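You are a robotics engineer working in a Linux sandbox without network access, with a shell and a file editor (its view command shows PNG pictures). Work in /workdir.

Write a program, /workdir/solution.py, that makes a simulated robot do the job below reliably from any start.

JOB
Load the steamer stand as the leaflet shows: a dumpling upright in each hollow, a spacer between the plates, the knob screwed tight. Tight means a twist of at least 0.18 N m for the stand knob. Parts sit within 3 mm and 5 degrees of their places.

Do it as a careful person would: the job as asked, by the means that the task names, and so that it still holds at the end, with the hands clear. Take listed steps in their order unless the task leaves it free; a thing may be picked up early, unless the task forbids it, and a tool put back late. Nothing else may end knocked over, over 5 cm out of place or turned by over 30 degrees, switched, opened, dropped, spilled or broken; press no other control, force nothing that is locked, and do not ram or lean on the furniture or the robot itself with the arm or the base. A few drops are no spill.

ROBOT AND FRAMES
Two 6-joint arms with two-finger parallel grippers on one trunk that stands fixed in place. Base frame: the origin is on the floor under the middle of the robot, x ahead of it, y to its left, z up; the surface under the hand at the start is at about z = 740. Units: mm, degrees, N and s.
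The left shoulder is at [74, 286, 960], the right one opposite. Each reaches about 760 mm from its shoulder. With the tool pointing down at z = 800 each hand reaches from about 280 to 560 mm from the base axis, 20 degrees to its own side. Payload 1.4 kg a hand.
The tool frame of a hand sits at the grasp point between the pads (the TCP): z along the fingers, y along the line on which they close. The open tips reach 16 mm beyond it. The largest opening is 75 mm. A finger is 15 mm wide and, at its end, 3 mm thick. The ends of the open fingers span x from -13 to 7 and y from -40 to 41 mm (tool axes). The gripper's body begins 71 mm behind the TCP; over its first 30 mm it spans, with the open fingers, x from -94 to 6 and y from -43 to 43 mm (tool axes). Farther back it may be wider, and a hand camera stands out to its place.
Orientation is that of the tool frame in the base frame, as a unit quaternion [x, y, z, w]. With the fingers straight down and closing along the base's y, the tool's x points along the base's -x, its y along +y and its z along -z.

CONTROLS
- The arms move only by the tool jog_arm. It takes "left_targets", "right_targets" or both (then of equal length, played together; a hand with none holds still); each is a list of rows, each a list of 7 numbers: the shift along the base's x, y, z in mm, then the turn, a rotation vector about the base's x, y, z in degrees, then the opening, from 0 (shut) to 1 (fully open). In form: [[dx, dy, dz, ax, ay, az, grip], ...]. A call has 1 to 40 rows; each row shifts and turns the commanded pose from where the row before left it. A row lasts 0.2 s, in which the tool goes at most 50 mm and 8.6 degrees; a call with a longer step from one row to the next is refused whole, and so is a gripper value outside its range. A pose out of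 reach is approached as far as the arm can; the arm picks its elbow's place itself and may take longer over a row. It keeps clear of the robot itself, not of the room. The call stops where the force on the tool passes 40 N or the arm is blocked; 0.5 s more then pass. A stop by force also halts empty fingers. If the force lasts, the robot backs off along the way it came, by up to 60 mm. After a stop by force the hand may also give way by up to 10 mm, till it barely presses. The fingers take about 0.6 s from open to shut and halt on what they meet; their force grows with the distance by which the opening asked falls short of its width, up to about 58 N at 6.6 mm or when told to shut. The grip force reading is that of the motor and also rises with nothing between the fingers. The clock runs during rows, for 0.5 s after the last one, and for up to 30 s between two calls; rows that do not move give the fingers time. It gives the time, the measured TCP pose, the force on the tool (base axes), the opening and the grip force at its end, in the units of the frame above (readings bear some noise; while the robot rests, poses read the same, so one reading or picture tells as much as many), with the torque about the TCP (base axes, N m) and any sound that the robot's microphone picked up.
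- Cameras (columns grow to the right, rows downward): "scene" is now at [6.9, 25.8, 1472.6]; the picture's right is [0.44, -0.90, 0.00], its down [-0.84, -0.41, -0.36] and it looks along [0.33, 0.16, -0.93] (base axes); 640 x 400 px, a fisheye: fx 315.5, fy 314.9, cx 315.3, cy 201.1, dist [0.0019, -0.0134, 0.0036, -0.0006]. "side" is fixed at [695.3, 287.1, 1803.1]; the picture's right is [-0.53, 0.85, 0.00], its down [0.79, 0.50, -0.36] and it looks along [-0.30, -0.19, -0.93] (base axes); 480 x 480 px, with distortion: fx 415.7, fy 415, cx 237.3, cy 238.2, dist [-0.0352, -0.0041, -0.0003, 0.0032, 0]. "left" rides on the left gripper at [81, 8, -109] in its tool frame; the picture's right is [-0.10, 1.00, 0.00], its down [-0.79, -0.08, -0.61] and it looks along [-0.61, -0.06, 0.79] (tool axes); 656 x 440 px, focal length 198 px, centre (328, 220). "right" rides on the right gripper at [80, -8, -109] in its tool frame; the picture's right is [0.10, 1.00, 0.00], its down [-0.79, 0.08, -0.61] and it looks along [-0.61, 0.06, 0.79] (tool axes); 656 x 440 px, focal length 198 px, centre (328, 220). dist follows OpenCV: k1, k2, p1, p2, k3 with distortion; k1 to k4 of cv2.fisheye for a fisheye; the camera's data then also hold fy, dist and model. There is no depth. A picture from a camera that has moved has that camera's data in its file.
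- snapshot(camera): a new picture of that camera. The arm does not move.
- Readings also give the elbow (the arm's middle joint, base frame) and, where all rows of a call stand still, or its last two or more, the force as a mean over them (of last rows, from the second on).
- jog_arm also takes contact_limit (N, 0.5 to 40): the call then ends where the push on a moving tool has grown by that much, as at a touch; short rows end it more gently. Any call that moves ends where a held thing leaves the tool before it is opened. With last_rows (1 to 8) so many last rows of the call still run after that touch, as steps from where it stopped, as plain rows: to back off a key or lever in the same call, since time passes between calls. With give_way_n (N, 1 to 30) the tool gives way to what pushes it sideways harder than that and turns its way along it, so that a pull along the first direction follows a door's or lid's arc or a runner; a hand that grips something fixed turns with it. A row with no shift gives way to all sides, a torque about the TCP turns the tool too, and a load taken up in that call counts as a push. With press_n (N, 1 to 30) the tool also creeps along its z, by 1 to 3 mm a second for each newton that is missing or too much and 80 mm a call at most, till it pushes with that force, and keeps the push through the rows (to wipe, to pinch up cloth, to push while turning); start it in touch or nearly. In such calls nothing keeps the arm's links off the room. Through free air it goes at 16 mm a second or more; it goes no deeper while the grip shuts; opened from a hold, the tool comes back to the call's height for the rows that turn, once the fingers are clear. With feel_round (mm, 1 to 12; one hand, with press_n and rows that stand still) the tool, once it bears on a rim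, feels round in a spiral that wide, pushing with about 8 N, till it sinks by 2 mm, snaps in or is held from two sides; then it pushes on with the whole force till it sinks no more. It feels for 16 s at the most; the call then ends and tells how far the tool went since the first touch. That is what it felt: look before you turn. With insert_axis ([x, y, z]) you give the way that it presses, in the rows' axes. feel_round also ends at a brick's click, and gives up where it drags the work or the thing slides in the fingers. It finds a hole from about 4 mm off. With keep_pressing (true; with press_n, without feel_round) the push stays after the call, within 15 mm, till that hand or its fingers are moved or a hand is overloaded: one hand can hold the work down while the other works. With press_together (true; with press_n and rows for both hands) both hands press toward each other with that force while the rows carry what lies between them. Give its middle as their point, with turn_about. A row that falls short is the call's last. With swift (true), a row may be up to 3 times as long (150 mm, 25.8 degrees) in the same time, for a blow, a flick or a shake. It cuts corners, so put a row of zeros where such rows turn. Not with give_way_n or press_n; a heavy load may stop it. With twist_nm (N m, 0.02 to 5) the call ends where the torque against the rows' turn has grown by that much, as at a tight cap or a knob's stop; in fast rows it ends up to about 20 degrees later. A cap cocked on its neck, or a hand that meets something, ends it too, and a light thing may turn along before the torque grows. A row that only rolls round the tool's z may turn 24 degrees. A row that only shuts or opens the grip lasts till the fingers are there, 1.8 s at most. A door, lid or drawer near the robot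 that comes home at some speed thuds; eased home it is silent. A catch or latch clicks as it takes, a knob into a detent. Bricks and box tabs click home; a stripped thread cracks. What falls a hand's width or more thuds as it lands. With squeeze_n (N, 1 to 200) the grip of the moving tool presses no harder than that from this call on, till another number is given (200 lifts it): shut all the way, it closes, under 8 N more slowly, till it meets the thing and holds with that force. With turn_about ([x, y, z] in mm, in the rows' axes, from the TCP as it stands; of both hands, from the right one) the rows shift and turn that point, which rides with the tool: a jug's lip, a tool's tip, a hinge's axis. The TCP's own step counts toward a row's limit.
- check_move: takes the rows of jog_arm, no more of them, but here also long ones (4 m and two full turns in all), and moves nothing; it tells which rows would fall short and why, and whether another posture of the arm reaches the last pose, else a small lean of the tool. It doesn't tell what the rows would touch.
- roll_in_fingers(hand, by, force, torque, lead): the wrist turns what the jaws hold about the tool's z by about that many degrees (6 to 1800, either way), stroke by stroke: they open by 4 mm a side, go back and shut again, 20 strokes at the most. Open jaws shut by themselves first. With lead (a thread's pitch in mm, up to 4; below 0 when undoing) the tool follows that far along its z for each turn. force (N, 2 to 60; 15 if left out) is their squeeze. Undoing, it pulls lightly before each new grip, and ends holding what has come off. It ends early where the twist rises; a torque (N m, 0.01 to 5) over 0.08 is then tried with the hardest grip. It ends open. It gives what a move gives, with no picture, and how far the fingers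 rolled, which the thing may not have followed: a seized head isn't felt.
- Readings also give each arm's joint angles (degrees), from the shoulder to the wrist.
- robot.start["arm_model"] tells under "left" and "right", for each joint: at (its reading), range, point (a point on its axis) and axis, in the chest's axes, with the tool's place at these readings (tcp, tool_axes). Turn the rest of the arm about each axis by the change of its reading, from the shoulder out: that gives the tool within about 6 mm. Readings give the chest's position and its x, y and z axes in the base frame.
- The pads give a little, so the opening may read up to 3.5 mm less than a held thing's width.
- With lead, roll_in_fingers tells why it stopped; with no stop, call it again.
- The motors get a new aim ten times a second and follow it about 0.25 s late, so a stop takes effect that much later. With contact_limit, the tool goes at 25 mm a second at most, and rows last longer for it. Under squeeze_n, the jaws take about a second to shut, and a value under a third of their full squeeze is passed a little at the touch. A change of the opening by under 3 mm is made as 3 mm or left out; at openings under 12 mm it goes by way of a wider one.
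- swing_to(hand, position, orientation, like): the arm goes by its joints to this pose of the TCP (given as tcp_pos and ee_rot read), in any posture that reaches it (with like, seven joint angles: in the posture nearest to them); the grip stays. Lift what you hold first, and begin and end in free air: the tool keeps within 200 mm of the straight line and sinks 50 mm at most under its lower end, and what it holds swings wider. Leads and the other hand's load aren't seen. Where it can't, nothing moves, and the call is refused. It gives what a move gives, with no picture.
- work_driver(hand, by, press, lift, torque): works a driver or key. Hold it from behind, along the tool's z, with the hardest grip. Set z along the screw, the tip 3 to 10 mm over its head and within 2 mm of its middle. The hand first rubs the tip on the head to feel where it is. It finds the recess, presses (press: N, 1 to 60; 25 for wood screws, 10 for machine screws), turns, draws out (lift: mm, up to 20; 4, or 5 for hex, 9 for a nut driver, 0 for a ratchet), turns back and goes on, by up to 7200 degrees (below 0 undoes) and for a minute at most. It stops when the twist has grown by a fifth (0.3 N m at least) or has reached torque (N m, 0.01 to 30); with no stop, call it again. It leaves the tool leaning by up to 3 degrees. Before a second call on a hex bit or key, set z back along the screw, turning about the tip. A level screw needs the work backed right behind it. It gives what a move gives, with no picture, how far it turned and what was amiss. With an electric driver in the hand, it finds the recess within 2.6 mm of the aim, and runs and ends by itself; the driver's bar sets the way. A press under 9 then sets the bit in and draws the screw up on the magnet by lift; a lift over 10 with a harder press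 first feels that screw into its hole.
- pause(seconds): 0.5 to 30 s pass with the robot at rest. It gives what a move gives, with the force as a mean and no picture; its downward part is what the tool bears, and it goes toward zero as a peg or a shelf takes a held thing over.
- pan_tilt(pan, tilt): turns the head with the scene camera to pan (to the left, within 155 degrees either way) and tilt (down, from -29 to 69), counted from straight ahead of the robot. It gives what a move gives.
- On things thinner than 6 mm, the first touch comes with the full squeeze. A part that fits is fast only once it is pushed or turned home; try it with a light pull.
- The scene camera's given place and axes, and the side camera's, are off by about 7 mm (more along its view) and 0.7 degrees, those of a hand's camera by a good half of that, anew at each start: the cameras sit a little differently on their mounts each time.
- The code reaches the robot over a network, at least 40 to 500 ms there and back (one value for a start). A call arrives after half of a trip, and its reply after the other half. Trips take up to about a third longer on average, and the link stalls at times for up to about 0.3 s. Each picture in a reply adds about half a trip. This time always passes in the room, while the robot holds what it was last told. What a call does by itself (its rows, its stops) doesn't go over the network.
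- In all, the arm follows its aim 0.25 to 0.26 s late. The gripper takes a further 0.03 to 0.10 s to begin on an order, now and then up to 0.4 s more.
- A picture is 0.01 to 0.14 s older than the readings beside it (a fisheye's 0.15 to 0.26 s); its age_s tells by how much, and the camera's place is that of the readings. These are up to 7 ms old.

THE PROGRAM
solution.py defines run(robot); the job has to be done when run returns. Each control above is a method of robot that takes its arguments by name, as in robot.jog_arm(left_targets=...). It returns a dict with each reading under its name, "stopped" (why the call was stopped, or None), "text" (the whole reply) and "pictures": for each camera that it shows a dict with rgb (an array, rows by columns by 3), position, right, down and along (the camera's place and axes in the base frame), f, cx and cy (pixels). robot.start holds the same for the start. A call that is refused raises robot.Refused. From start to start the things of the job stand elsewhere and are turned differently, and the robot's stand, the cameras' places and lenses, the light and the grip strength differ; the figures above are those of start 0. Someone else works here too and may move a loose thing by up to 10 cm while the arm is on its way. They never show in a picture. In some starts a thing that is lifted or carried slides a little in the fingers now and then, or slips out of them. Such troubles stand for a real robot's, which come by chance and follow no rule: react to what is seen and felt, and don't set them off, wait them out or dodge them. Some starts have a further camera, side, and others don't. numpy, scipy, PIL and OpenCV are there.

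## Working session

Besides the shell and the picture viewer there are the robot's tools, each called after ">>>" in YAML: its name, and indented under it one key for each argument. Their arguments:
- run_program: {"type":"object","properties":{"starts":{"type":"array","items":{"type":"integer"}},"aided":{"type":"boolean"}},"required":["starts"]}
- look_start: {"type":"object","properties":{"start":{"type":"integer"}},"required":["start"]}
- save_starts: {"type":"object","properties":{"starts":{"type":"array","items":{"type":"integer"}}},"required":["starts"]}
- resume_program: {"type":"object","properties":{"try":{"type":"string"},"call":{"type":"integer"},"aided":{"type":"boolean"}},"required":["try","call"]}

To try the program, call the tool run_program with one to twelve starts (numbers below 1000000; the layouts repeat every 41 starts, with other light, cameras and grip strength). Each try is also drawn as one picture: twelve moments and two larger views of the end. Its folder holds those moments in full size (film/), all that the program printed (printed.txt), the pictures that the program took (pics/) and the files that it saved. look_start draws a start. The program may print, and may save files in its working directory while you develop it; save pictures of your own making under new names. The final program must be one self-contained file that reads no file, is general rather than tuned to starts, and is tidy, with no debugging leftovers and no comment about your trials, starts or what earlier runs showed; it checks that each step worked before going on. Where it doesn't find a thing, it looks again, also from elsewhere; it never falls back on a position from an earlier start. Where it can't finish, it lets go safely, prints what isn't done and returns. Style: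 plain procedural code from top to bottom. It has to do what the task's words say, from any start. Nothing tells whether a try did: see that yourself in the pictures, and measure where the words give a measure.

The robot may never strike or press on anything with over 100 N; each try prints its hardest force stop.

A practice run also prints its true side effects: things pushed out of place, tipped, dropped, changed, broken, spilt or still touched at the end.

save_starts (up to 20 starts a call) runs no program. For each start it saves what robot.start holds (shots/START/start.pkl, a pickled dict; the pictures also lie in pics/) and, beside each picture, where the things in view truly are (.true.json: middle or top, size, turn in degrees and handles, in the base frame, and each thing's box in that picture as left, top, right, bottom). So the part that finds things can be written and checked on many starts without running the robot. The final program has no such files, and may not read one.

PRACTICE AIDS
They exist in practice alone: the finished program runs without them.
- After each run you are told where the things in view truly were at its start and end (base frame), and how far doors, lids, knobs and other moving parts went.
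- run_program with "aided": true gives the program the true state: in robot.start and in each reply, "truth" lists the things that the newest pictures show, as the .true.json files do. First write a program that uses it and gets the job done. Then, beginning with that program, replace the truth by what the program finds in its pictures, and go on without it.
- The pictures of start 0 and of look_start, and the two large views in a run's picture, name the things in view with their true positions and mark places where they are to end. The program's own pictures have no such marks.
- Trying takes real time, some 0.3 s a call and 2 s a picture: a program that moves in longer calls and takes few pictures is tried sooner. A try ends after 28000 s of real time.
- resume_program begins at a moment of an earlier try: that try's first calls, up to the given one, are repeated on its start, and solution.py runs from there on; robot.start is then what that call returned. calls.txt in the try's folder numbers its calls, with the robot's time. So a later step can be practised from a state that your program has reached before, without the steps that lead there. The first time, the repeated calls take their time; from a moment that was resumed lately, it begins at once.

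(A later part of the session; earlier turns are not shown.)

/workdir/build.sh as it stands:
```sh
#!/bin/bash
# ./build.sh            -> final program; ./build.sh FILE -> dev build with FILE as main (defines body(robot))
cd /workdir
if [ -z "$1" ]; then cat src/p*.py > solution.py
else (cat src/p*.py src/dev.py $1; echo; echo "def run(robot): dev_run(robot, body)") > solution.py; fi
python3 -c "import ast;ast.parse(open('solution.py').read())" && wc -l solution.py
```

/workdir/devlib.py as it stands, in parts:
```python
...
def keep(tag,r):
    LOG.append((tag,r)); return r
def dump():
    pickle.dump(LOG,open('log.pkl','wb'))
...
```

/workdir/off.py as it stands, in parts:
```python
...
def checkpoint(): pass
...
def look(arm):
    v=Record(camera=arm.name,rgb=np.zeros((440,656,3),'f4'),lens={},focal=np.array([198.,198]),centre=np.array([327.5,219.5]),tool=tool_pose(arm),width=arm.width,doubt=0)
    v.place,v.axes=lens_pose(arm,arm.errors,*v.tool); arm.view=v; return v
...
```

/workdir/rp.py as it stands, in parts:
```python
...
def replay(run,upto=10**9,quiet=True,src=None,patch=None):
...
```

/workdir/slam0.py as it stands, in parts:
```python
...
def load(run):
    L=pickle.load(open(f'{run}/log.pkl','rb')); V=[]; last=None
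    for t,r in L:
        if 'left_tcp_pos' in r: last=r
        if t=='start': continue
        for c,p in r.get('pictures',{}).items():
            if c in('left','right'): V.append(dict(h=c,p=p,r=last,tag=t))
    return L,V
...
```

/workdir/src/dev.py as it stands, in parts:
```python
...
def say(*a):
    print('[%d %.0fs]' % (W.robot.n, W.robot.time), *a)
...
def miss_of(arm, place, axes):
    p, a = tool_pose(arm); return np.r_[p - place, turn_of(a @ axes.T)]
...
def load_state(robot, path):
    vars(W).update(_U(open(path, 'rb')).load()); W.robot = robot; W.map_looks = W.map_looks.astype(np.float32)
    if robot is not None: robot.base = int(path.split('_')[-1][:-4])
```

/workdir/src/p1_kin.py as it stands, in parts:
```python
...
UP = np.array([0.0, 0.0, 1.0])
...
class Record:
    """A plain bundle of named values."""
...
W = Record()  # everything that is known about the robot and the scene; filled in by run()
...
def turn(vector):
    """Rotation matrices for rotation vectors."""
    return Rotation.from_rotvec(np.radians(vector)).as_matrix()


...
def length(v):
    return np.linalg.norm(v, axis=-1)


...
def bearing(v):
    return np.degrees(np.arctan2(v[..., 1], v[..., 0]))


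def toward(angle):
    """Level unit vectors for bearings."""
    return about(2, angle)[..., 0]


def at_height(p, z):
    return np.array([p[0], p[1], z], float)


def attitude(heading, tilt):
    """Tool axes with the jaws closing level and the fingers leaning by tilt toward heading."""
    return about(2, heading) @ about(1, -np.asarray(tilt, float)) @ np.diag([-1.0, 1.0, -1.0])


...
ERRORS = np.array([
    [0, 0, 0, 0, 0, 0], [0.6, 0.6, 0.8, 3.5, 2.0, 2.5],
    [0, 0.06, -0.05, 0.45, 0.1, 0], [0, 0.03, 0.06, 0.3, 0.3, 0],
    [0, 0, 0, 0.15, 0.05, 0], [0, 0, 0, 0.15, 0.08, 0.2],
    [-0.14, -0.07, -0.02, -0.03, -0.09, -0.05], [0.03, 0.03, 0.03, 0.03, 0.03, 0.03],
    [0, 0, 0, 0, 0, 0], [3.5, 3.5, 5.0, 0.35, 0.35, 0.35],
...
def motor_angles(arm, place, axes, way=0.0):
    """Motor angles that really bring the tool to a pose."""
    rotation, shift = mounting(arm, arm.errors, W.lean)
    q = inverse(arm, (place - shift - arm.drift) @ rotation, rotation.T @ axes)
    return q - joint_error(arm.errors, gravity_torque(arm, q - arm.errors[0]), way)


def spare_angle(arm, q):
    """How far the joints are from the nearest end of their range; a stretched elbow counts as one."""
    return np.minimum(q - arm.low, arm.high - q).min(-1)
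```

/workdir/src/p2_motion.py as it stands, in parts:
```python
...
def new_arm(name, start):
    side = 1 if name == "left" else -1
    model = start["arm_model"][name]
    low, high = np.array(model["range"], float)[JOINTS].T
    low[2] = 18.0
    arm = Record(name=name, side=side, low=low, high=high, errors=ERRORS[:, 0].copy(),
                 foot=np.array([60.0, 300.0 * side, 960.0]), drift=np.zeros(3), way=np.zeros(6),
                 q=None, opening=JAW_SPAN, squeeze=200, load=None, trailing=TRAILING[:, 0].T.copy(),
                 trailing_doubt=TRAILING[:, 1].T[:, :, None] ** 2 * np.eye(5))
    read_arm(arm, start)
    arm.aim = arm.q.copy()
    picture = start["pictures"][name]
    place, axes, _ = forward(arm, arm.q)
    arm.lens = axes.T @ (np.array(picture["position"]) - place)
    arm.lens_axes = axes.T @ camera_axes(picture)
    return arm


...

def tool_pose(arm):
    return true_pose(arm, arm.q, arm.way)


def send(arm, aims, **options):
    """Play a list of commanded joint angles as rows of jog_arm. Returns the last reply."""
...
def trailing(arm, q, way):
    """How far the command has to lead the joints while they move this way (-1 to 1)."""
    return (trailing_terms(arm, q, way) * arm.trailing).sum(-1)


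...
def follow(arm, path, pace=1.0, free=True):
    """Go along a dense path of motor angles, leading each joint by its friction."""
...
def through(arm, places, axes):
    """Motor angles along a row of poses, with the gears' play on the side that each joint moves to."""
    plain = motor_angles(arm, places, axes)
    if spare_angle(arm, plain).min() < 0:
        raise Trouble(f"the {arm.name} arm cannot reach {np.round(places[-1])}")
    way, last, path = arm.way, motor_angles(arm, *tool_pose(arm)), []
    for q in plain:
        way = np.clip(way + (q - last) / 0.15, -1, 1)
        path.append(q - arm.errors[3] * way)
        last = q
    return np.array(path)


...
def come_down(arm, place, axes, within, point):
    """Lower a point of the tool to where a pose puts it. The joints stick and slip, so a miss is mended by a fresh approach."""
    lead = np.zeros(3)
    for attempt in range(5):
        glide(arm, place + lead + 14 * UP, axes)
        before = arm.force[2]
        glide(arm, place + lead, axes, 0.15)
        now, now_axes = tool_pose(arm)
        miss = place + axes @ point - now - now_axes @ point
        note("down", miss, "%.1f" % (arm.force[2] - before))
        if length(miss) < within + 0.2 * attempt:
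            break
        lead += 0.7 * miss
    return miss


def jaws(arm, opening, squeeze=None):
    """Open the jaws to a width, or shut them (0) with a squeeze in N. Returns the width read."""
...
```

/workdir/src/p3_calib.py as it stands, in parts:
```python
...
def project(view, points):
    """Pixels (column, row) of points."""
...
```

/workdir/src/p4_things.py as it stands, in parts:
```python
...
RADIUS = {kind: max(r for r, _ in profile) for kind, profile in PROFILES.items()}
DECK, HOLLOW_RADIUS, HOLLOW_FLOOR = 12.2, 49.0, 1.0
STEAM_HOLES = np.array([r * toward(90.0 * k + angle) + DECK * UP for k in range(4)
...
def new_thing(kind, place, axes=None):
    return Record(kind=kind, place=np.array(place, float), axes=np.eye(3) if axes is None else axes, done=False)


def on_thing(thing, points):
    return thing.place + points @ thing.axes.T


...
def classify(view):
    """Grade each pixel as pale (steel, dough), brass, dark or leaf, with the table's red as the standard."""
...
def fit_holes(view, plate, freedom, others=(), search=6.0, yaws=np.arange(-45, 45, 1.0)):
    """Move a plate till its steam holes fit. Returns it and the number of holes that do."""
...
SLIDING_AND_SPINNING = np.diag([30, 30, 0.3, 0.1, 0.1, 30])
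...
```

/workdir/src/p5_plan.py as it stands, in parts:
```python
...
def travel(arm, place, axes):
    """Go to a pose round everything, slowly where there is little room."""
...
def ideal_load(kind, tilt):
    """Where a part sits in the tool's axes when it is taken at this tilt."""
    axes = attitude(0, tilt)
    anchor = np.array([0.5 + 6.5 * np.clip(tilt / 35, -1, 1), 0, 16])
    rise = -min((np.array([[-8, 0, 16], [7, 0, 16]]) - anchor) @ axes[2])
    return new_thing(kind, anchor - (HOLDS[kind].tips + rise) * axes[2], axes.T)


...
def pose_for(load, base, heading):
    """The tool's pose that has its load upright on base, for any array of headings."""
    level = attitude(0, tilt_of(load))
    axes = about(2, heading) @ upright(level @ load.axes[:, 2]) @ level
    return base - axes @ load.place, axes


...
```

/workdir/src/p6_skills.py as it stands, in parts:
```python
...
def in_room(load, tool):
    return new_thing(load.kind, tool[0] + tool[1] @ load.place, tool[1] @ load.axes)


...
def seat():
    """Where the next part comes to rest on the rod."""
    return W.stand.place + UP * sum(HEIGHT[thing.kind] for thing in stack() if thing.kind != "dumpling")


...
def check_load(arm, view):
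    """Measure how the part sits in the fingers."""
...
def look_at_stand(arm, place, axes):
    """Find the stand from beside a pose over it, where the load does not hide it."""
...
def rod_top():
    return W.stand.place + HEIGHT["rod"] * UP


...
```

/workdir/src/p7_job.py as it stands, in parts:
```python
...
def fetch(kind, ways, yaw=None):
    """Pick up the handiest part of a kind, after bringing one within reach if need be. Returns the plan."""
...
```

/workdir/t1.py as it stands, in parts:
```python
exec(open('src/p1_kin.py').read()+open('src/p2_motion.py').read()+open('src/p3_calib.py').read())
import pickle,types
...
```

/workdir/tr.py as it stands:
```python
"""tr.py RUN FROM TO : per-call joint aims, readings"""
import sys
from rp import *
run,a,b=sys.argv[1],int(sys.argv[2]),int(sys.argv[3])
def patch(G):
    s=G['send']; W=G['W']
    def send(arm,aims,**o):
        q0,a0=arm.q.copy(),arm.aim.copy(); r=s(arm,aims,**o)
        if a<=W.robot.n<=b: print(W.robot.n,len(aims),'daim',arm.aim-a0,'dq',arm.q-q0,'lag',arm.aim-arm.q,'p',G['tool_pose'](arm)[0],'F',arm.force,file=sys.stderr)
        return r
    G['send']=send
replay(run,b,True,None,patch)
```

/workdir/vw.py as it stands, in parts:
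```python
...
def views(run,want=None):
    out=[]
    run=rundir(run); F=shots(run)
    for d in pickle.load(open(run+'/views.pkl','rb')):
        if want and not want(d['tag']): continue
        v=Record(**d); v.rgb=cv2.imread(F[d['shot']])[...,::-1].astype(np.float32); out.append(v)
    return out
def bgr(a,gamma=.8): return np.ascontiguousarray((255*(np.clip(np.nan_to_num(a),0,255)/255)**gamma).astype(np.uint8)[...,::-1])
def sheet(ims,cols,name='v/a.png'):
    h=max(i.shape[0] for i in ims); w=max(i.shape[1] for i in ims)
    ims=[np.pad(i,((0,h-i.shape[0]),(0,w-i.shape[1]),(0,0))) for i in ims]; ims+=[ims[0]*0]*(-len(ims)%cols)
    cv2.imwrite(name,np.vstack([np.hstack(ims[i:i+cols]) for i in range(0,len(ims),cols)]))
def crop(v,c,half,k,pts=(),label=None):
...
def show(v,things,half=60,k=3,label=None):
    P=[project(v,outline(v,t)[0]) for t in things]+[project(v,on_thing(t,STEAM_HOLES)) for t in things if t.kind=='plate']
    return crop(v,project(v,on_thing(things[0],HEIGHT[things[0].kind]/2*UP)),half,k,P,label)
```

```bash
cd /workdir && python3 -c "
from vw import *
V={v.call:v for v in views('016')}
ims=[]
for c in (13,15,17,24,26,152,154,156,161,163,332,345):
    v=V[c]; p=project(v,v.tool[0]+v.tool[1]@[0,0,8]); ims.append(crop(v,p+[0,-10],55,3))
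sheet(ims,4)
"
cat > dn.py <<'E'
import sys,pickle
from rp import *
out=[]
for run in sys.argv[1:]:
  def patch(G):
    g=G['glide']; W=G['W']
    def glide(arm,place,axes=None,pace=.4,free=True):
        q0=arm.q.copy(); l0=arm.aim-arm.q; r=g(arm,place,axes,pace,free)
        if pace==.15:
            goal=G['motor_angles'](arm,place,axes,arm.way); out.append((arm.name,goal-q0,arm.q-goal,l0,arm.aim-arm.q,G['tool_pose'](arm)[0]-place,arm.q.copy(),arm.load is not None,G['trailing'](arm,arm.q,1)-G['trailing'](arm,arm.q,0)))
        return r
    G['glide']=glide
  replay(run,10**9,True,None,patch)
pickle.dump(out,open('v/dn.pkl','wb'))
E
python3 dn.py 016; python3 -c "
import pickle,numpy as np
np.set_printoptions(precision=2,suppress=True,linewidth=170,sign=' ',floatmode='fixed')
for n,tr,e,l0,l1,m,q,ld,fr in pickle.load(open('v/dn.pkl','rb'))[:32]: print(n[0],int(ld),'move',tr[1:4],'err',e[1:4],'lag0',l0[1:4],'lag1',l1[1:4],'tcp',m)
"
```

```text
r 0 move [ 2.01  0.33 -2.49] err [-0.00  0.30  0.30] lag0 [ 1.31  0.26 -0.44] lag1 [ 1.20  0.26 -0.83] tcp [-2.79 -1.95 -0.67]
r 0 move [ 2.22  0.79 -2.69] err [-0.11  0.44 -0.54] lag0 [-1.28 -0.95  0.54] lag1 [ 1.32  0.13 -0.05] tcp [-0.64  0.30 -0.92]
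r 0 move [ 1.84  1.12 -2.77] err [ 0.16  0.36 -0.14] lag0 [-1.60 -0.61  0.49] lag1 [ 1.06  0.25 -0.38] tcp [-1.95 -1.55 -2.01]
r 1 move [ 1.04  0.73 -2.23] err [-0.20  0.56  0.21] lag0 [ 1.53  0.03 -0.30] lag1 [ 1.72 -0.02 -0.61] tcp [-3.45 -1.71 -0.35]
r 1 move [ 1.30  0.83 -1.77] err [-0.64  1.12 -0.37] lag0 [-1.30 -1.62  1.24] lag1 [ 2.20 -0.60 -0.03] tcp [-1.87 -1.84  0.56]
r 0 move [ 2.26  0.69 -3.25] err [-0.16 -0.04  0.33] lag0 [ 0.94  0.32 -0.51] lag1 [ 1.18  0.42 -0.74] tcp [-0.19 -1.54  1.00]
r 1 move [ 1.51  0.62 -2.48] err [ 0.03  0.01  0.56] lag0 [ 1.35  0.05 -0.37] lag1 [ 1.36  0.34 -0.97] tcp [-1.94 -1.89 -0.06]
r 1 move [ 1.73  0.99 -2.53] err [-0.16  0.20  0.36] lag0 [-1.39 -1.24  0.77] lag1 [ 1.57  0.15 -0.82] tcp [-1.17 -2.04  0.54]
r 0 move [ 1.71  0.84 -2.62] err [ 0.02  0.35 -0.36] lag0 [ 1.12  0.51 -0.57] lag1 [ 1.26  0.04 -0.20] tcp [-0.86 -0.80 -1.26]
r 1 move [ 1.87  0.51 -2.54] err [-0.35  0.58 -0.01] lag0 [ 1.35 -0.03 -0.40] lag1 [ 1.59 -0.24 -0.51] tcp [-2.16 -1.86  0.14]
r 1 move [ 2.21  0.69 -2.41] err [-0.39  0.53 -0.02] lag0 [-1.01 -1.46  1.00] lag1 [ 1.70 -0.22 -0.47] tcp [-1.87 -1.32  0.58]
r 0 move [ 1.03  1.17 -2.60] err [ 0.41 -0.43  0.40] lag0 [ 1.13  0.75 -0.79] lag1 [ 1.15  0.82 -0.91] tcp [ 0.04 -1.75 -1.03]
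r 0 move [ 1.90  0.84 -2.47] err [ 0.07  0.33 -0.26] lag0 [-1.25 -1.15  0.59] lag1 [ 1.45  0.11 -0.30] tcp [-1.15 -0.87 -1.71]
r 1 move [ 1.24  0.25 -1.79] err [-0.67  1.17 -0.75] lag0 [ 1.82 -0.62  0.06] lag1 [ 2.34 -0.85  0.32] tcp [-0.26 -1.59  0.31]
r 1 move [ 1.32  1.04 -1.93] err [ 0.10  0.01  0.32] lag0 [-1.38 -1.68  1.33] lag1 [ 1.63  0.29 -0.67] tcp [-0.74 -1.62 -0.48]
r 0 move [ 2.06 -0.43 -1.92] err [ 0.18 -0.08 -0.36] lag0 [ 1.38  0.05 -0.92] lag1 [ 1.41 -1.30 -0.72] tcp [ 1.19 -0.58 -0.17]
r 1 move [ 1.72  2.06 -3.60] err [-0.17 -0.01 -0.04] lag0 [ 1.23  0.14 -1.32] lag1 [ 1.10  0.27 -1.29] tcp [ 0.97 -0.42  1.34]
r 1 move [ 1.64  2.67 -3.92] err [-0.09 -0.26  0.27] lag0 [-0.68 -1.35  0.70] lag1 [ 1.05  0.56 -1.61] tcp [ 1.31 -0.32  1.62]
l 0 move [ 2.36  0.33 -2.79] err [ 0.10  0.07 -0.11] lag0 [ 1.25  0.49 -0.80] lag1 [ 1.14  0.39 -0.58] tcp [-0.50  0.80 -0.95]
l 1 move [ 0.73  2.45 -3.56] err [ 0.05 -0.04  0.08] lag0 [ 0.62  0.34 -1.47] lag1 [ 0.57  0.45 -1.34] tcp [-0.01  0.08 -0.16]
r 0 move [ 2.60  1.28 -4.28] err [ 0.34 -0.25  0.20] lag0 [ 0.79  0.67 -1.10] lag1 [ 0.69  0.66 -0.91] tcp [ 0.02 -0.85 -0.66]
r 1 move [ 0.68  1.72 -2.80] err [ 0.02 -0.02  0.13] lag0 [ 1.33  0.43 -0.88] lag1 [ 1.48  0.52 -0.91] tcp [-0.73 -0.06 -0.09]
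r 0 move [ 1.88  1.27 -3.52] err [ 0.16 -0.35  0.46] lag0 [ 0.83  0.91 -1.21] lag1 [ 0.99  0.87 -1.25] tcp [ 0.16 -1.44  0.26]
r 1 move [ 0.94  1.20 -2.29] err [-0.14  0.02  0.34] lag0 [ 1.43  0.04 -0.50] lag1 [ 1.54  0.54 -1.18] tcp [-2.10 -0.22  0.85]
r 1 move [ 0.82  2.33 -3.28] err [-0.38  0.38 -0.03] lag0 [-1.72 -0.81  0.17] lag1 [ 1.81  0.22 -0.89] tcp [-0.85 -0.90  1.13]
r 0 move [ 1.08  1.17 -2.48] err [ 0.45 -0.52  0.19] lag0 [ 1.02  0.93 -0.85] lag1 [ 0.98  1.09 -0.88] tcp [ 0.99  0.02 -1.17]
r 1 move [ 1.38  1.11 -2.79] err [-0.20  0.31  0.30] lag0 [ 1.34  0.10 -0.72] lag1 [ 1.39  0.21 -1.01] tcp [-1.50 -2.21  0.14]
r 1 move [ 1.51  1.57 -2.93] err [-0.25  0.30  0.14] lag0 [-1.13 -1.35  0.57] lag1 [ 1.48  0.18 -0.89] tcp [-0.78 -1.83  0.42]
l 0 move [ 0.49  1.30 -2.64] err [ 0.35 -0.71  0.49] lag0 [ 1.44  0.25 -0.72] lag1 [ 1.29  1.27 -1.04] tcp [-0.47 -0.47  0.03]
l 1 move [ 1.27  1.17 -2.41] err [-0.14 -0.00  0.30] lag0 [ 1.48  0.13 -0.30] lag1 [ 1.43  0.54 -0.83] tcp [-1.14  0.33  0.96]
l 1 move [ 1.12  1.54 -2.65] err [ 0.15 -0.55  0.80] lag0 [-1.42 -1.16  0.49] lag1 [ 1.16  1.08 -1.37] tcp [ 0.22  0.89  1.21]
r 0 move [ 1.40  0.37 -1.84] err [-0.00  0.36 -0.27] lag0 [ 1.59  0.48 -1.12] lag1 [ 1.73  0.10 -0.91] tcp [-0.68 -0.97 -1.63]
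```

View /workdir/v/a.png

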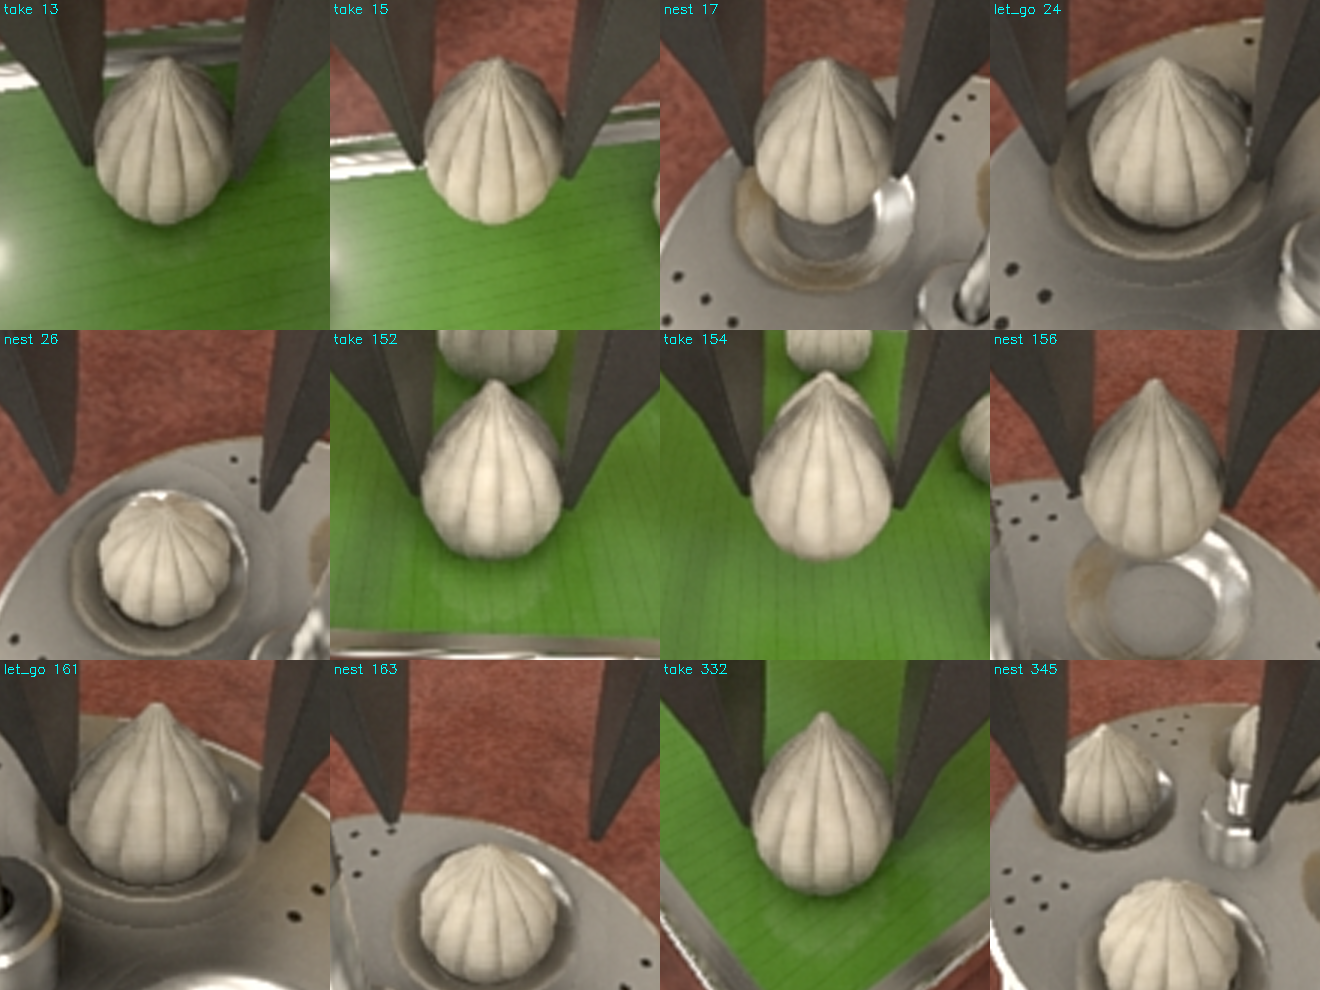

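```bash
cd /workdir && cat > g2.py <<'E'
from vw import *
V={v.call:v for v in views('012')}; U={v.call:v for v in views('016')}
ims=[]
for v,guess in ((V[109],[345.66,20.09,762]),(V[69],[346.2,218.3,740]),(U[122],[518,319.5,740]),(U[260],[381.1,474.1,740])):
    classify(v); pl,n=fit_holes(v,new_thing('plate',guess),SLIDING_AND_SPINNING); print(pl.place,n)
    H=on_thing(pl,50*toward(45+90.*np.arange(4))); k=np.argmin(length(H-v.place))
    a=np.arange(0,360,15.); c=50*toward(45+90.*k)
    for kk in (k,(k+1)%4):
        c=50*toward(45+90.*kk)
        P=[project(v,on_thing(pl,c+r*toward(a)+z*UP)) for r,z in ((15,3),(27,12.2))]
        ims.append(crop(v,project(v,on_thing(pl,c+8*UP)),41,4,P))
sheet(ims,4)
E
python3 g2.py
```

```text
[345.68  20.09 761.79] 21
[346.21 218.28 739.74] 20
[518.01 319.46 740.08] 24
[381.12 474.11 740.14] 24
```

View /workdir/v/a.png

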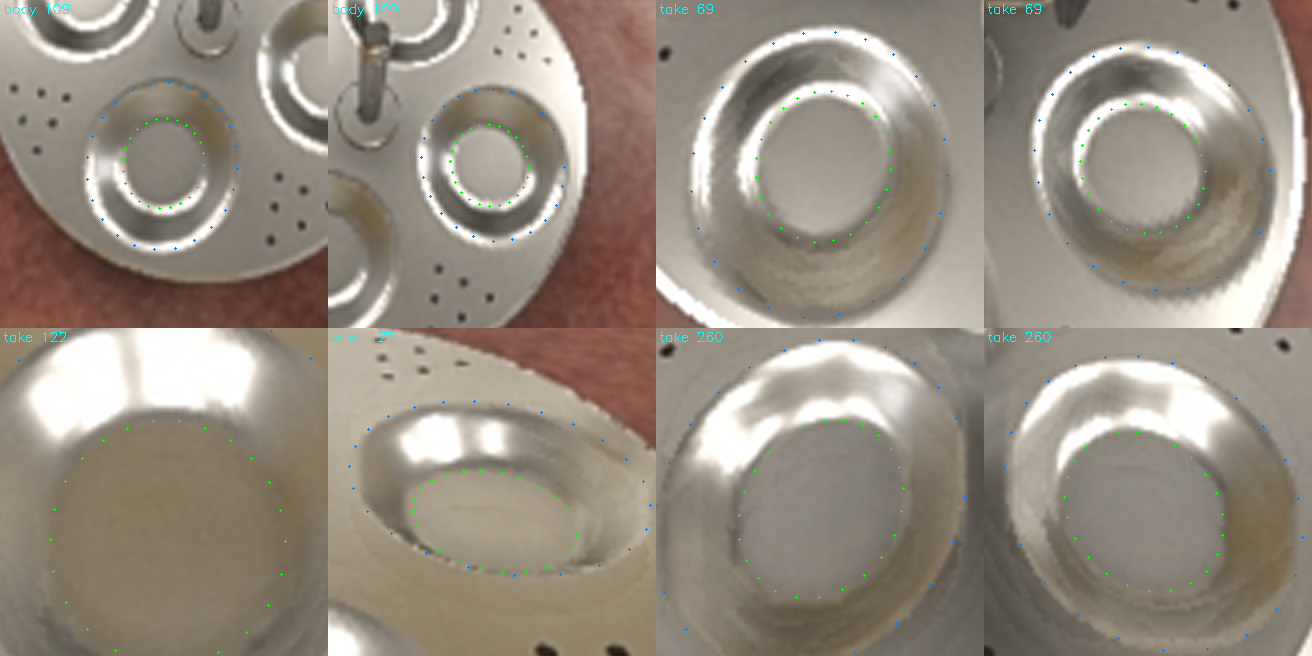

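```bash
cd /workdir && sed -i 's/DECK, HOLLOW_RADIUS, HOLLOW_FLOOR = 12.2, 49.0, 1.0/DECK, HOLLOW_RADIUS, HOLLOW_FLOOR = 12.2, 50.0, 3.0/' src/p4_things.py && python3 - <<'E'
p=open('src/p2_motion.py').read()
p=p.replace("lead += 0.7 * miss","lead += 0.4 * miss")
open('src/p2_motion.py','w').write(p)
E
cat > ex6.py <<'E'
STATE='/workdir/runs/016_start0/state_18_461.pkl'
def stroke_range(arm,load):
    way=bearing(W.stand.place-arm.foot); H=way+np.arange(-120,121,5.)
    ok=np.minimum(*(spare_angle(arm,motor_angles(arm,*pose_for(load,b,H))) for b in (rod_top()+20*UP,seat())))>4
    runs=np.split(np.arange(len(H)),np.flatnonzero(np.diff(ok))+1); run=max((r for r in runs if ok[r[0]]),key=len,default=None)
    return (H[run[-1]],H[run[0]]) if run is not None else (0,0)
def body(robot):
    load_state(robot,STATE); load=ideal_load('knob',0)
    print({n:stroke_range(a,load) for n,a in W.arms.items()})
    arm=max(W.arms.values(),key=lambda a:np.subtract(*stroke_range(a,load))); hi,lo=stroke_range(arm,load)
    fetch('knob',[Record(arm=arm,tilt=0,load=load,costs=np.zeros(36))])
    look_at_stand(arm,*pose_for(arm.load,rod_top()+22*UP,hi)); travel(arm,*pose_for(arm.load,rod_top()+22*UP,hi)); check_load(arm,look(arm))
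    come_down(arm,*pose_for(arm.load,rod_top()+4*UP,hi),1.0,arm.load.place); checkpoint()
    def state(m):
        k=in_room(arm.load,tool_pose(arm)); say(m,k.place-rod_top(),'F',arm.force,'T',arm.torque,'lag6 %.2f'%(arm.aim-arm.q)[5],'w',arm.width)
    state('over')
    for z in (0,-3,-6,-9,-12):
        glide(arm,*pose_for(arm.load,rod_top()+z*UP,hi),.1,False); state('z %d'%z)
        if arm.force[2]>3: break
    look(arm); z=in_room(arm.load,tool_pose(arm)).place[2]-rod_top()[2]
    for n in range(7):
        for h in np.linspace(hi,lo,4)[1:]:
            glide(arm,*pose_for(arm.load,rod_top()+(z-3)*UP,h),1.0,False); state('stroke %d %d'%(n,h))
        z=in_room(arm.load,tool_pose(arm)).place[2]-rod_top()[2]
        glide(arm,*pose_for(arm.load,rod_top()+z*UP,lo),.2,False); jaws(arm,42); look(arm)
        for h in np.linspace(lo,hi,3)[1:]: glide(arm,*pose_for(arm.load,rod_top()+z*UP,h),1.3)
        look(arm); jaws(arm,0,20); state('regrip')
    checkpoint()
E
./build.sh ex6.py
```

```text
1591 solution.py
```

>>> resume_program:
  try: "016_start0"
  call: 461
  aided: true

```text
start 0: the program ran to its end; ended at 938 s after 28 calls; force stops 0; side effects: none; picture: runs/017_start0/film.png
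truly, at the start (base frame, mm): steamer stand middle [475.0, 20.0, 824.0], turned 41.0 degrees; steamer plate middle [346.0, 215.0, 754.0], turned -90.0 degrees; rice dumpling middle [315.0, -153.0, 764.0], turned -86.0 degrees; rice dumpling middle [319.0, -221.0, 764.0], turned -49.0 degrees; rice dumpling middle [324.0, -288.0, 764.0], turned -12.0 degrees; rice dumpling middle [328.0, -356.0, 764.0], turned 25.0 degrees; brass spacer middle [636.0, -52.0, 752.0], turned -112.0 degrees; steamer plate middle [382.0, 470.0, 754.0], turned -95.0 degrees; rice dumpling middle [382.0, -148.0, 764.0], turned -49.0 degrees; rice dumpling middle [387.0, -216.0, 764.0], turned -12.0 degrees; rice dumpling middle [392.0, -284.0, 764.0], turned 25.0 degrees; rice dumpling middle [396.0, -352.0, 764.0], turned 62.0 degrees; brass spacer middle [605.0, -131.0, 752.0], turned -62.0 degrees; steamer plate middle [518.0, 315.0, 754.0], turned -50.0 degrees; rice dumpling middle [450.0, -144.0, 764.0], turned -12.0 degrees; rice dumpling middle [455.0, -211.0, 764.0], turned 25.0 degrees
truly, at the end (base frame, mm): steamer plate middle [315.0, 33.0, 776.0], turned -36.0 degrees; rice dumpling middle [325.0, -15.0, 837.0], turned -98.0 degrees; rice dumpling middle [267.0, 25.0, 785.0], turned 55.0 degrees; rice dumpling middle [365.0, 46.0, 837.0], turned 35.0 degrees; rice dumpling middle [269.0, 15.0, 889.0], turned 22.0 degrees; brass spacer middle [315.0, 33.0, 854.0], turned -81.0 degrees; steamer plate middle [315.0, 34.0, 880.0], turned -111.0 degrees; rice dumpling middle [308.0, 84.0, 785.0], turned -80.0 degrees; rice dumpling middle [323.0, -18.0, 785.0], turned -51.0 degrees; rice dumpling middle [305.0, 85.0, 837.0], turned 97.0 degrees; rice dumpling middle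 [362.0, 54.0, 889.0], turned 52.0 degrees; brass spacer middle [315.0, 33.0, 802.0], turned -30.0 degrees; steamer plate middle [315.0, 34.0, 828.0], turned -122.0 degrees; rice dumpling middle [297.0, 80.0, 889.0], turned 87.0 degrees; rice dumpling middle [366.0, 39.0, 785.0], turned 70.0 degrees; rice dumpling middle [267.0, 20.0, 837.0], turned -150.0 degrees
{'left': (np.float64(-70.77911251739462), np.float64(-165.77911251739462)), 'right': (np.float64(17.827422152073858), np.float64(-62.17257784792614))}
[0 0s] SHIFT knob [ 628.81 -273.19  740.  ] -> [462. 128. 740.] right tilt 30 0.0 70.0 cost 14.5
[3 890s] spot knob [ 629.94 -274.06  740.  ] [ 1.13 -0.88  0.  ] 1.00 1.00 doubt 0.14
[5 895s] down [-3.04  0.01 -1.43] -0.6
[7 898s] down [ 0.04 -0.2   0.04] 2.4
[9 900s] width 29.9
[10 900s] grip [-0.41 -0.38 -0.3 ]
[10 900s] in hand [ 0.13 -0.17  0.49] 0.52 1.00 29.9
[12 903s] in hand [-0.29  0.2   1.06] 0.54 1.00 29.9
[14 909s] in hand [-0.65  0.19  1.55] 0.54 1.00 29.9
[16 913s] down [-3.63 -3.52 -5.87] -0.2
[18 916s] down [3.92 3.99 0.67] 4.3
[20 919s] down [1.13 0.1  0.89] 7.9
[24 923s] spot knob [460.05 127.77 740.  ] [-1.95 -0.23  0.  ] 1.00 0.99 doubt 0.22
[24 923s] FETCH knob [460.05 127.77 740.  ] left tilt 0 -20.0 -20.0 cost 4.3
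[28 938s] spot knob [460.05 127.77 740.  ] [0. 0. 0.] 1.00 0.00 doubt 0.13
Traceback (most recent call last):
  File "solution.py", line 1534, in dev_run
    try: body(Proxy(robot))
         ~~~~^^^^^^^^^^^^^^
  File "solution.py", line 1572, in body
    fetch('knob',[Record(arm=arm,tilt=0,load=load,costs=np.zeros(36))])
    ~~~~~^^^^^^^^^^^^^^^^^^^^^^^^^^^^^^^^^^^^^^^^^^^^^^^^^^^^^^^^^^^^^^
  File "solution.py", line 1440, in fetch
    take(plan.arm, plan.thing, plan.load, plan.pick)
    ~~~~^^^^^^^^^^^^^^^^^^^^^^^^^^^^^^^^^^^^^^^^^^^^
  File "solution.py", line 1246, in take
    spot(look(arm), thing)
    ~~~~^^^^^^^^^^^^^^^^^^
  File "solution.py", line 1197, in spot
    raise Trouble(f"the {thing.kind} is not where it was")
<run_path>.Trouble: the knob is not where it was

real 26 cpu 7
```

```bash
cd /workdir && python3 -c "
from vw import *
V={v.call:v for v in views('017')}
k=new_thing('knob',[460.05,127.77,740])
for v in V.values(): classify(v)
sheet([bgr(V[24].rgb)[::-1,::-1],bgr(V[28].rgb)[::-1,::-1],show(V[12],[new_thing('knob',V[12].tool[0]-24*UP)],60,3),show(V[28],[k],60,3)],2)
W.arms['left'].__dict__.update(errors=ERRORS[:,0].copy(),drift=np.zeros(3),low=np.array([-148,-88,18,-88,2,-118]),high=np.array([173,118,175,88,178,118])); W.lean=np.zeros(3)
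a=W.arms['left']; load=ideal_load('knob',0)
for d in (280,310,340,370,400,430):
  for z in (894,928):
    q=motor_angles(a,*pose_for(load,np.array([60+d,300,z]),np.arange(-120,121,15.))); print(d,z,spare_angle(a,q).round().astype(int),np.argmin(np.minimum(q-a.low,a.high-q),1)+1)
"; python3 tr.py 017 13 21
```

```text
280 894 [ 7 22 25 25 25 24 24 24 24 24 24 24 25 25 25 22  7] [6 6 4 4 4 4 4 4 4 4 4 4 4 4 4 6 6]
280 928 [ 7 18 18 17 17 17 17 16 16 16 17 17 17 17 18 18  7] [6 4 4 4 4 4 4 4 4 4 4 4 4 4 4 4 6]
310 894 [ 6 21 24 24 23 23 22 22 22 22 22 23 23 24 24 21  6] [6 6 4 4 4 4 4 4 4 4 4 4 4 4 4 6 6]
310 928 [ 6 17 17 16 16 15 15 15 15 15 15 15 16 16 17 17  6] [6 4 4 4 4 4 4 4 4 4 4 4 4 4 4 4 6]
340 894 [ 5 20 23 22 21 20 20 19 19 19 20 20 21 22 23 20  5] [6 6 4 4 4 4 4 4 4 4 4 4 4 4 4 6 6]
340 928 [ 5 16 15 15 14 13 12 12 12 12 12 13 14 15 15 16  5] [6 4 4 4 4 4 4 4 4 4 4 4 4 4 4 4 6]
370 894 [ 4 20 21 19 18 17 16 16 16 16 16 17 18 19 21 20  4] [6 6 4 4 4 4 4 4 4 4 4 4 4 4 4 6 6]
370 928 [ 4 14 13 12 11 10  9  8  8  8  9 10 11 12 13 14  4] [6 4 4 4 4 4 4 4 4 4 4 4 4 4 4 4 6]
400 894 [ 4 19 17 16 14 13 12 11 11 11 12 13 14 16 17 19  4] [6 4 4 4 4 4 4 4 4 4 4 4 4 4 4 4 6]
400 928 [ 4 11 10  8  6  5  4  3  2  3  4  5  6  8 10 11  4] [6 4 4 4 4 4 4 4 4 4 4 4 4 4 4 4 6]
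430 894 [ 3 15 13 11  9  7  5  3  3  3  5  7  9 11 13 15  3] [6 4 4 4 4 4 4 4 4 4 4 4 4 4 4 4 6]
430 928 [  3   7   5   3   0  -3  -6  -9 -10  -9  -6  -3   0   3   5   7   3] [6 4 4 4 4 4 4 4 4 4 4 4 4 4 4 4 6]13 22 daim [ 43.83   9.19 -11.     6.68 -15.37 -23.21] dq [ 43.44   5.91 -11.22   7.11 -14.65 -22.88] lag [ 0.66  1.41 -1.23  0.69 -0.3  -0.63] p [460.03 126.75 807.67] F [-2.4 -2.4 -0.6]
15 4 daim [-0.08  1.66  3.91 -5.5   1.48  0.05] dq [ 0.04  0.96  3.81 -4.93  0.12 -0.23] lag [ 0.53  2.11 -1.13  0.12  1.06 -0.35] p [459.   124.51 784.89] F [0.4 0.6 0.9]
16 6 daim [-0.28  1.29 -1.09 -2.09 -0.01  1.33] dq [-0.1   1.24 -0.2  -2.27  0.17  0.35] lag [ 0.35  2.17 -2.01  0.31  0.88  0.64] p [464.16 127.99 776.97] F [-1.3 -1.1  0.7]
17 3 daim [ 0.28 -5.14  2.36  3.18  0.01 -1.21] dq [ 0.1  -1.58  0.89  1.91 -0.   -0.13] lag [ 0.53 -1.4  -0.55  1.58  0.89 -0.44] p [458.25 123.42 783.41] F [ 2.1  2.2 -0.6]
18 6 daim [-0.18  4.87  0.84 -4.01  0.02  0.18] dq [-0.07  1.24  0.76 -1.38 -0.02 -0.02] lag [ 0.42  2.23 -0.47 -1.05  0.92 -0.24] p [457.28 121.17 770.52] F [-0.9 -0.4  3.7]
19 4 daim [ 0.16 -3.19 -4.08  4.67 -0.01  0.11] dq [ 0.1  -0.29 -3.58  2.56  0.17  0.02] lag [ 0.48 -0.68 -0.97  1.06  0.74 -0.15] p [463.07 128.29 788.01] F [ 0.2 -0.8 -0.4]
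20 7 daim [-0.46  3.86  2.85 -4.08  0.01  0.16] dq [-0.18  1.29  1.73 -2.02 -0.   -0.01] lag [ 0.2   1.89  0.15 -1.    0.75  0.02] p [459.91 124.98 770.29] F [-0.1 -0.3  7.5]
21 2 daim [0. 0. 0. 0. 0. 0.] dq [ 0.01 -0.03  1.08 -1.27  0.19  0.09] lag [ 0.19  1.92 -0.93  0.28  0.57 -0.07] p [459.76 124.22 766.27] F [0.9 0.8 1.9]
```

View /workdir/v/a.png

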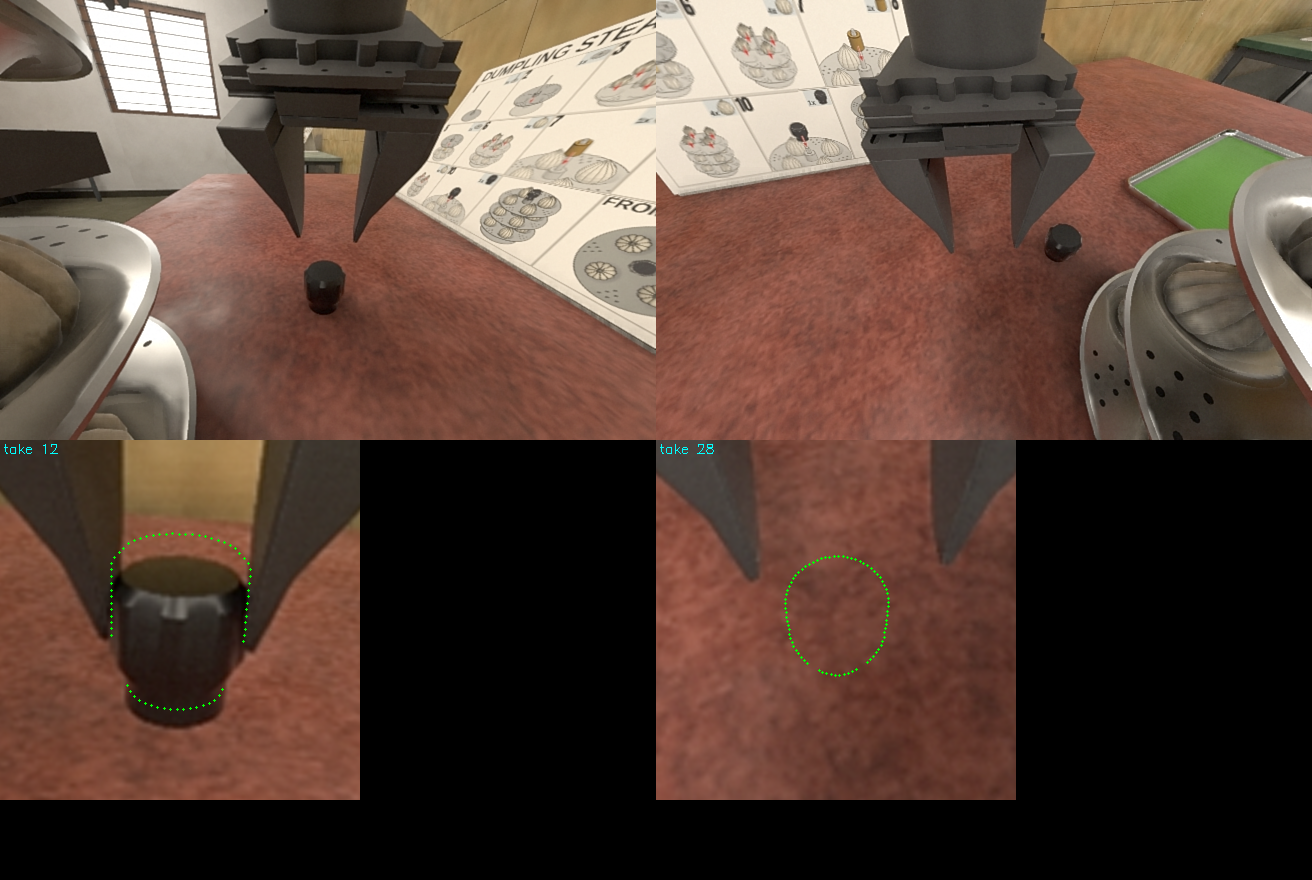

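```bash
cd /workdir && cat > ex5.py <<'E'
def body(robot):
    load_state(robot,'/workdir/runs/013_start0/state_00_43.pkl'); rng=np.random.default_rng(1); LOG=[]
    arm=W.arms['right']; jaws(arm,36); travel(arm,np.array([420,-250,900.]),attitude(0,10))
    for n,(d,tilt,z,hd) in enumerate([(330,0,820,30),(420,0,815,-50),(480,0,815,70),(520,12,815,0),(560,24,810,0),(600,35,810,0),(660,50,815,0),(690,54,830,0),(400,-13,900,-90),(380,0,910,0),(450,12,880,30),(580,30,800,10)]):
        way=rng.uniform(-10,0); across=toward(way+90); axes=attitude(way+hd,tilt)
        p0=at_height(arm.foot+d*toward(way),z)
        try:
          travel(arm,p0+45*UP,axes)
          for rep in range(3):
            for style in rng.permutation(5):
                p=p0+rng.normal(0,2,3); goal=motor_angles(arm,p,axes)
                def start(size):
                    o=[(turn(across*s)@axes) for s in (size,-size,size/2,-size/2,0)]
                    Q=motor_angles(arm,np.tile(p+14*UP,(5,1)),np.array(o)); sc=abs(Q-goal)[:,1:4].min(1)-100*(spare_angle(arm,Q)<1)
                    return o[np.argmax(sc)]
                if style==0: glide(arm,p+14*UP,axes); q0=arm.q.copy(); glide(arm,p,axes,.15)
                if style==1: glide(arm,p+14*UP,start(3)); q0=arm.q.copy(); glide(arm,p,axes,.2)
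                if style==2: glide(arm,p+14*UP,start(3)); q0=arm.q.copy(); glide(arm,p,axes,.6)
                if style==4: glide(arm,p+14*UP,start(6)); q0=arm.q.copy(); glide(arm,p,axes,.5)
                if style==3:
                    S=np.linspace(-5,5,201); A=turn(across*S[:,None])@axes
                    Q=motor_angles(arm,np.tile(p+14*UP,(201,1)),A); glide(arm,p+14*UP,A[np.argmin(abs(Q[:,2]-goal[2]))]); q0=arm.q.copy()
                    Q=motor_angles(arm,np.tile(p,(201,1)),A,arm.way); k=np.argmin(abs(Q[:,2]-arm.q[2])); goal=Q[k].copy(); goal[2]=arm.q[2]
                    arm.aim=arm.aim.copy(); keep=arm.aim.copy(); keep[2]=arm.q[2]+trailing(arm,arm.q,0)[2]; send(arm,[keep])
                    follow(arm,np.linspace(arm.q,goal,6)[1:],.15)
                e=miss_of(arm,p,axes)[:3]; LOG.append((n,style,np.array([e@toward(way),e@across,e[2]]),arm.q-goal,goal-q0,arm.aim-arm.q,arm.q.copy()))
                glide(arm,p+40*UP-10*toward(way)+rng.normal(0,4,3),axes,.8)
        except Trouble as e: say(n,e)
    _pk.dump(LOG,open('log.pkl','wb'))
    for n in range(12):
        print(n,*[np.sqrt((np.array([l[2] for l in LOG if l[1]==s and l[0]==n])**2).sum(1).mean()).round(1) for s in range(5) if any(l[1]==s and l[0]==n for l in LOG)])
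    for s in range(5):
        L=[l for l in LOG if l[1]==s]; rms=lambda k:np.sqrt((np.array([l[k] for l in L])**2).mean(0))
        print(s,len(L),'e',rms(2),'dq',rms(3))
E
./build.sh ex5.py
```

```text
1597 solution.py
```

>>> resume_program:
  try: "013_start0"
  call: 43
  aided: true

```text
start 0: the program ran to its end; ended at 1075 s after 590 calls; force stops 0; side effects: none; picture: runs/018_start0/film.png
truly, at the start (base frame, mm): steamer stand middle [475.0, 20.0, 824.0], turned 41.0 degrees; steamer plate middle [346.0, 215.0, 754.0], turned -90.0 degrees; rice dumpling middle [315.0, -153.0, 764.0], turned -86.0 degrees; rice dumpling middle [319.0, -221.0, 764.0], turned -49.0 degrees; rice dumpling middle [324.0, -288.0, 764.0], turned -12.0 degrees; rice dumpling middle [328.0, -356.0, 764.0], turned 25.0 degrees; brass spacer middle [636.0, -52.0, 752.0], turned -112.0 degrees; steamer plate middle [382.0, 470.0, 754.0], turned -95.0 degrees; rice dumpling middle [382.0, -148.0, 764.0], turned -49.0 degrees; rice dumpling middle [387.0, -216.0, 764.0], turned -12.0 degrees; rice dumpling middle [392.0, -284.0, 764.0], turned 25.0 degrees; rice dumpling middle [396.0, -352.0, 764.0], turned 62.0 degrees; brass spacer middle [605.0, -131.0, 752.0], turned -62.0 degrees; steamer plate middle [518.0, 315.0, 754.0], turned -50.0 degrees; rice dumpling middle [450.0, -144.0, 764.0], turned -12.0 degrees; rice dumpling middle [455.0, -211.0, 764.0], turned 25.0 degrees
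truly, at the end (base frame, mm): steamer stand middle [475.0, 20.0, 824.0], turned 41.0 degrees; steamer plate middle [346.0, 215.0, 754.0], turned -90.0 degrees; rice dumpling middle [315.0, -153.0, 764.0], turned -86.0 degrees; rice dumpling middle [319.0, -221.0, 764.0], turned -49.0 degrees; rice dumpling middle [324.0, -288.0, 764.0], turned -12.0 degrees; rice dumpling middle [328.0, -356.0, 764.0], turned 25.0 degrees; brass spacer middle [636.0, -52.0, 752.0], turned -112.0 degrees; steamer plate middle [382.0, 470.0, 754.0], turned -95.0 degrees; rice dumpling middle [382.0, -148.0, 764.0], turned -49.0 degrees; rice dumpling middle [387.0, -216.0, 764.0], turned -12.0 degrees; rice dumpling middle [392.0, -284.0, 764.0], turned 25.0 degrees; rice dumpling middle [396.0, -352.0, 764.0], turned 62.0 degrees; brass spacer middle [605.0, -131.0, 752.0], turned -62.0 degrees; steamer plate middle [518.0, 315.0, 754.0], turned -50.0 degrees; rice dumpling middle [450.0, -144.0, 764.0], turned -12.0 degrees; rice dumpling middle [455.0, -211.0, 764.0], turned 25.0 degrees
0 1.0 0.7 1.2 0.7 1.1
1 2.7 1.0 1.8 2.4 1.1
2 2.0 2.1 1.6 2.1 3.0
3 3.9 4.2 3.9 8.4 2.0
4 2.0 1.9 1.6 3.8 3.6
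5 2.7 1.4 1.5 2.6 4.7
6 0.9 1.8 1.3 4.9 3.8
7 5.6 1.5 1.3 2.4 3.3
8 1.0 1.1 1.6 2.9 2.9
9 0.5 1.7 2.4 0.9 2.2
10 2.4 2.7 2.4 3.2 1.4
11 1.6 1.1 1.9 2.2 4.2
0 36 e [0.94 0.96 2.21] dq [0.13 0.3  0.3  0.28 0.17 0.14]
1 36 e [0.93 0.84 1.53] dq [0.11 0.22 0.33 0.23 0.21 0.19]
2 36 e [0.94 0.75 1.59] dq [0.11 0.21 0.4  0.29 0.16 0.17]
3 36 e [2.   0.9  2.87] dq [0.1  0.29 0.45 0.43 0.12 0.12]
4 36 e [1.16 0.86 2.63] dq [0.12 0.32 0.44 0.25 0.26 0.14]
real 230 cpu 6
```

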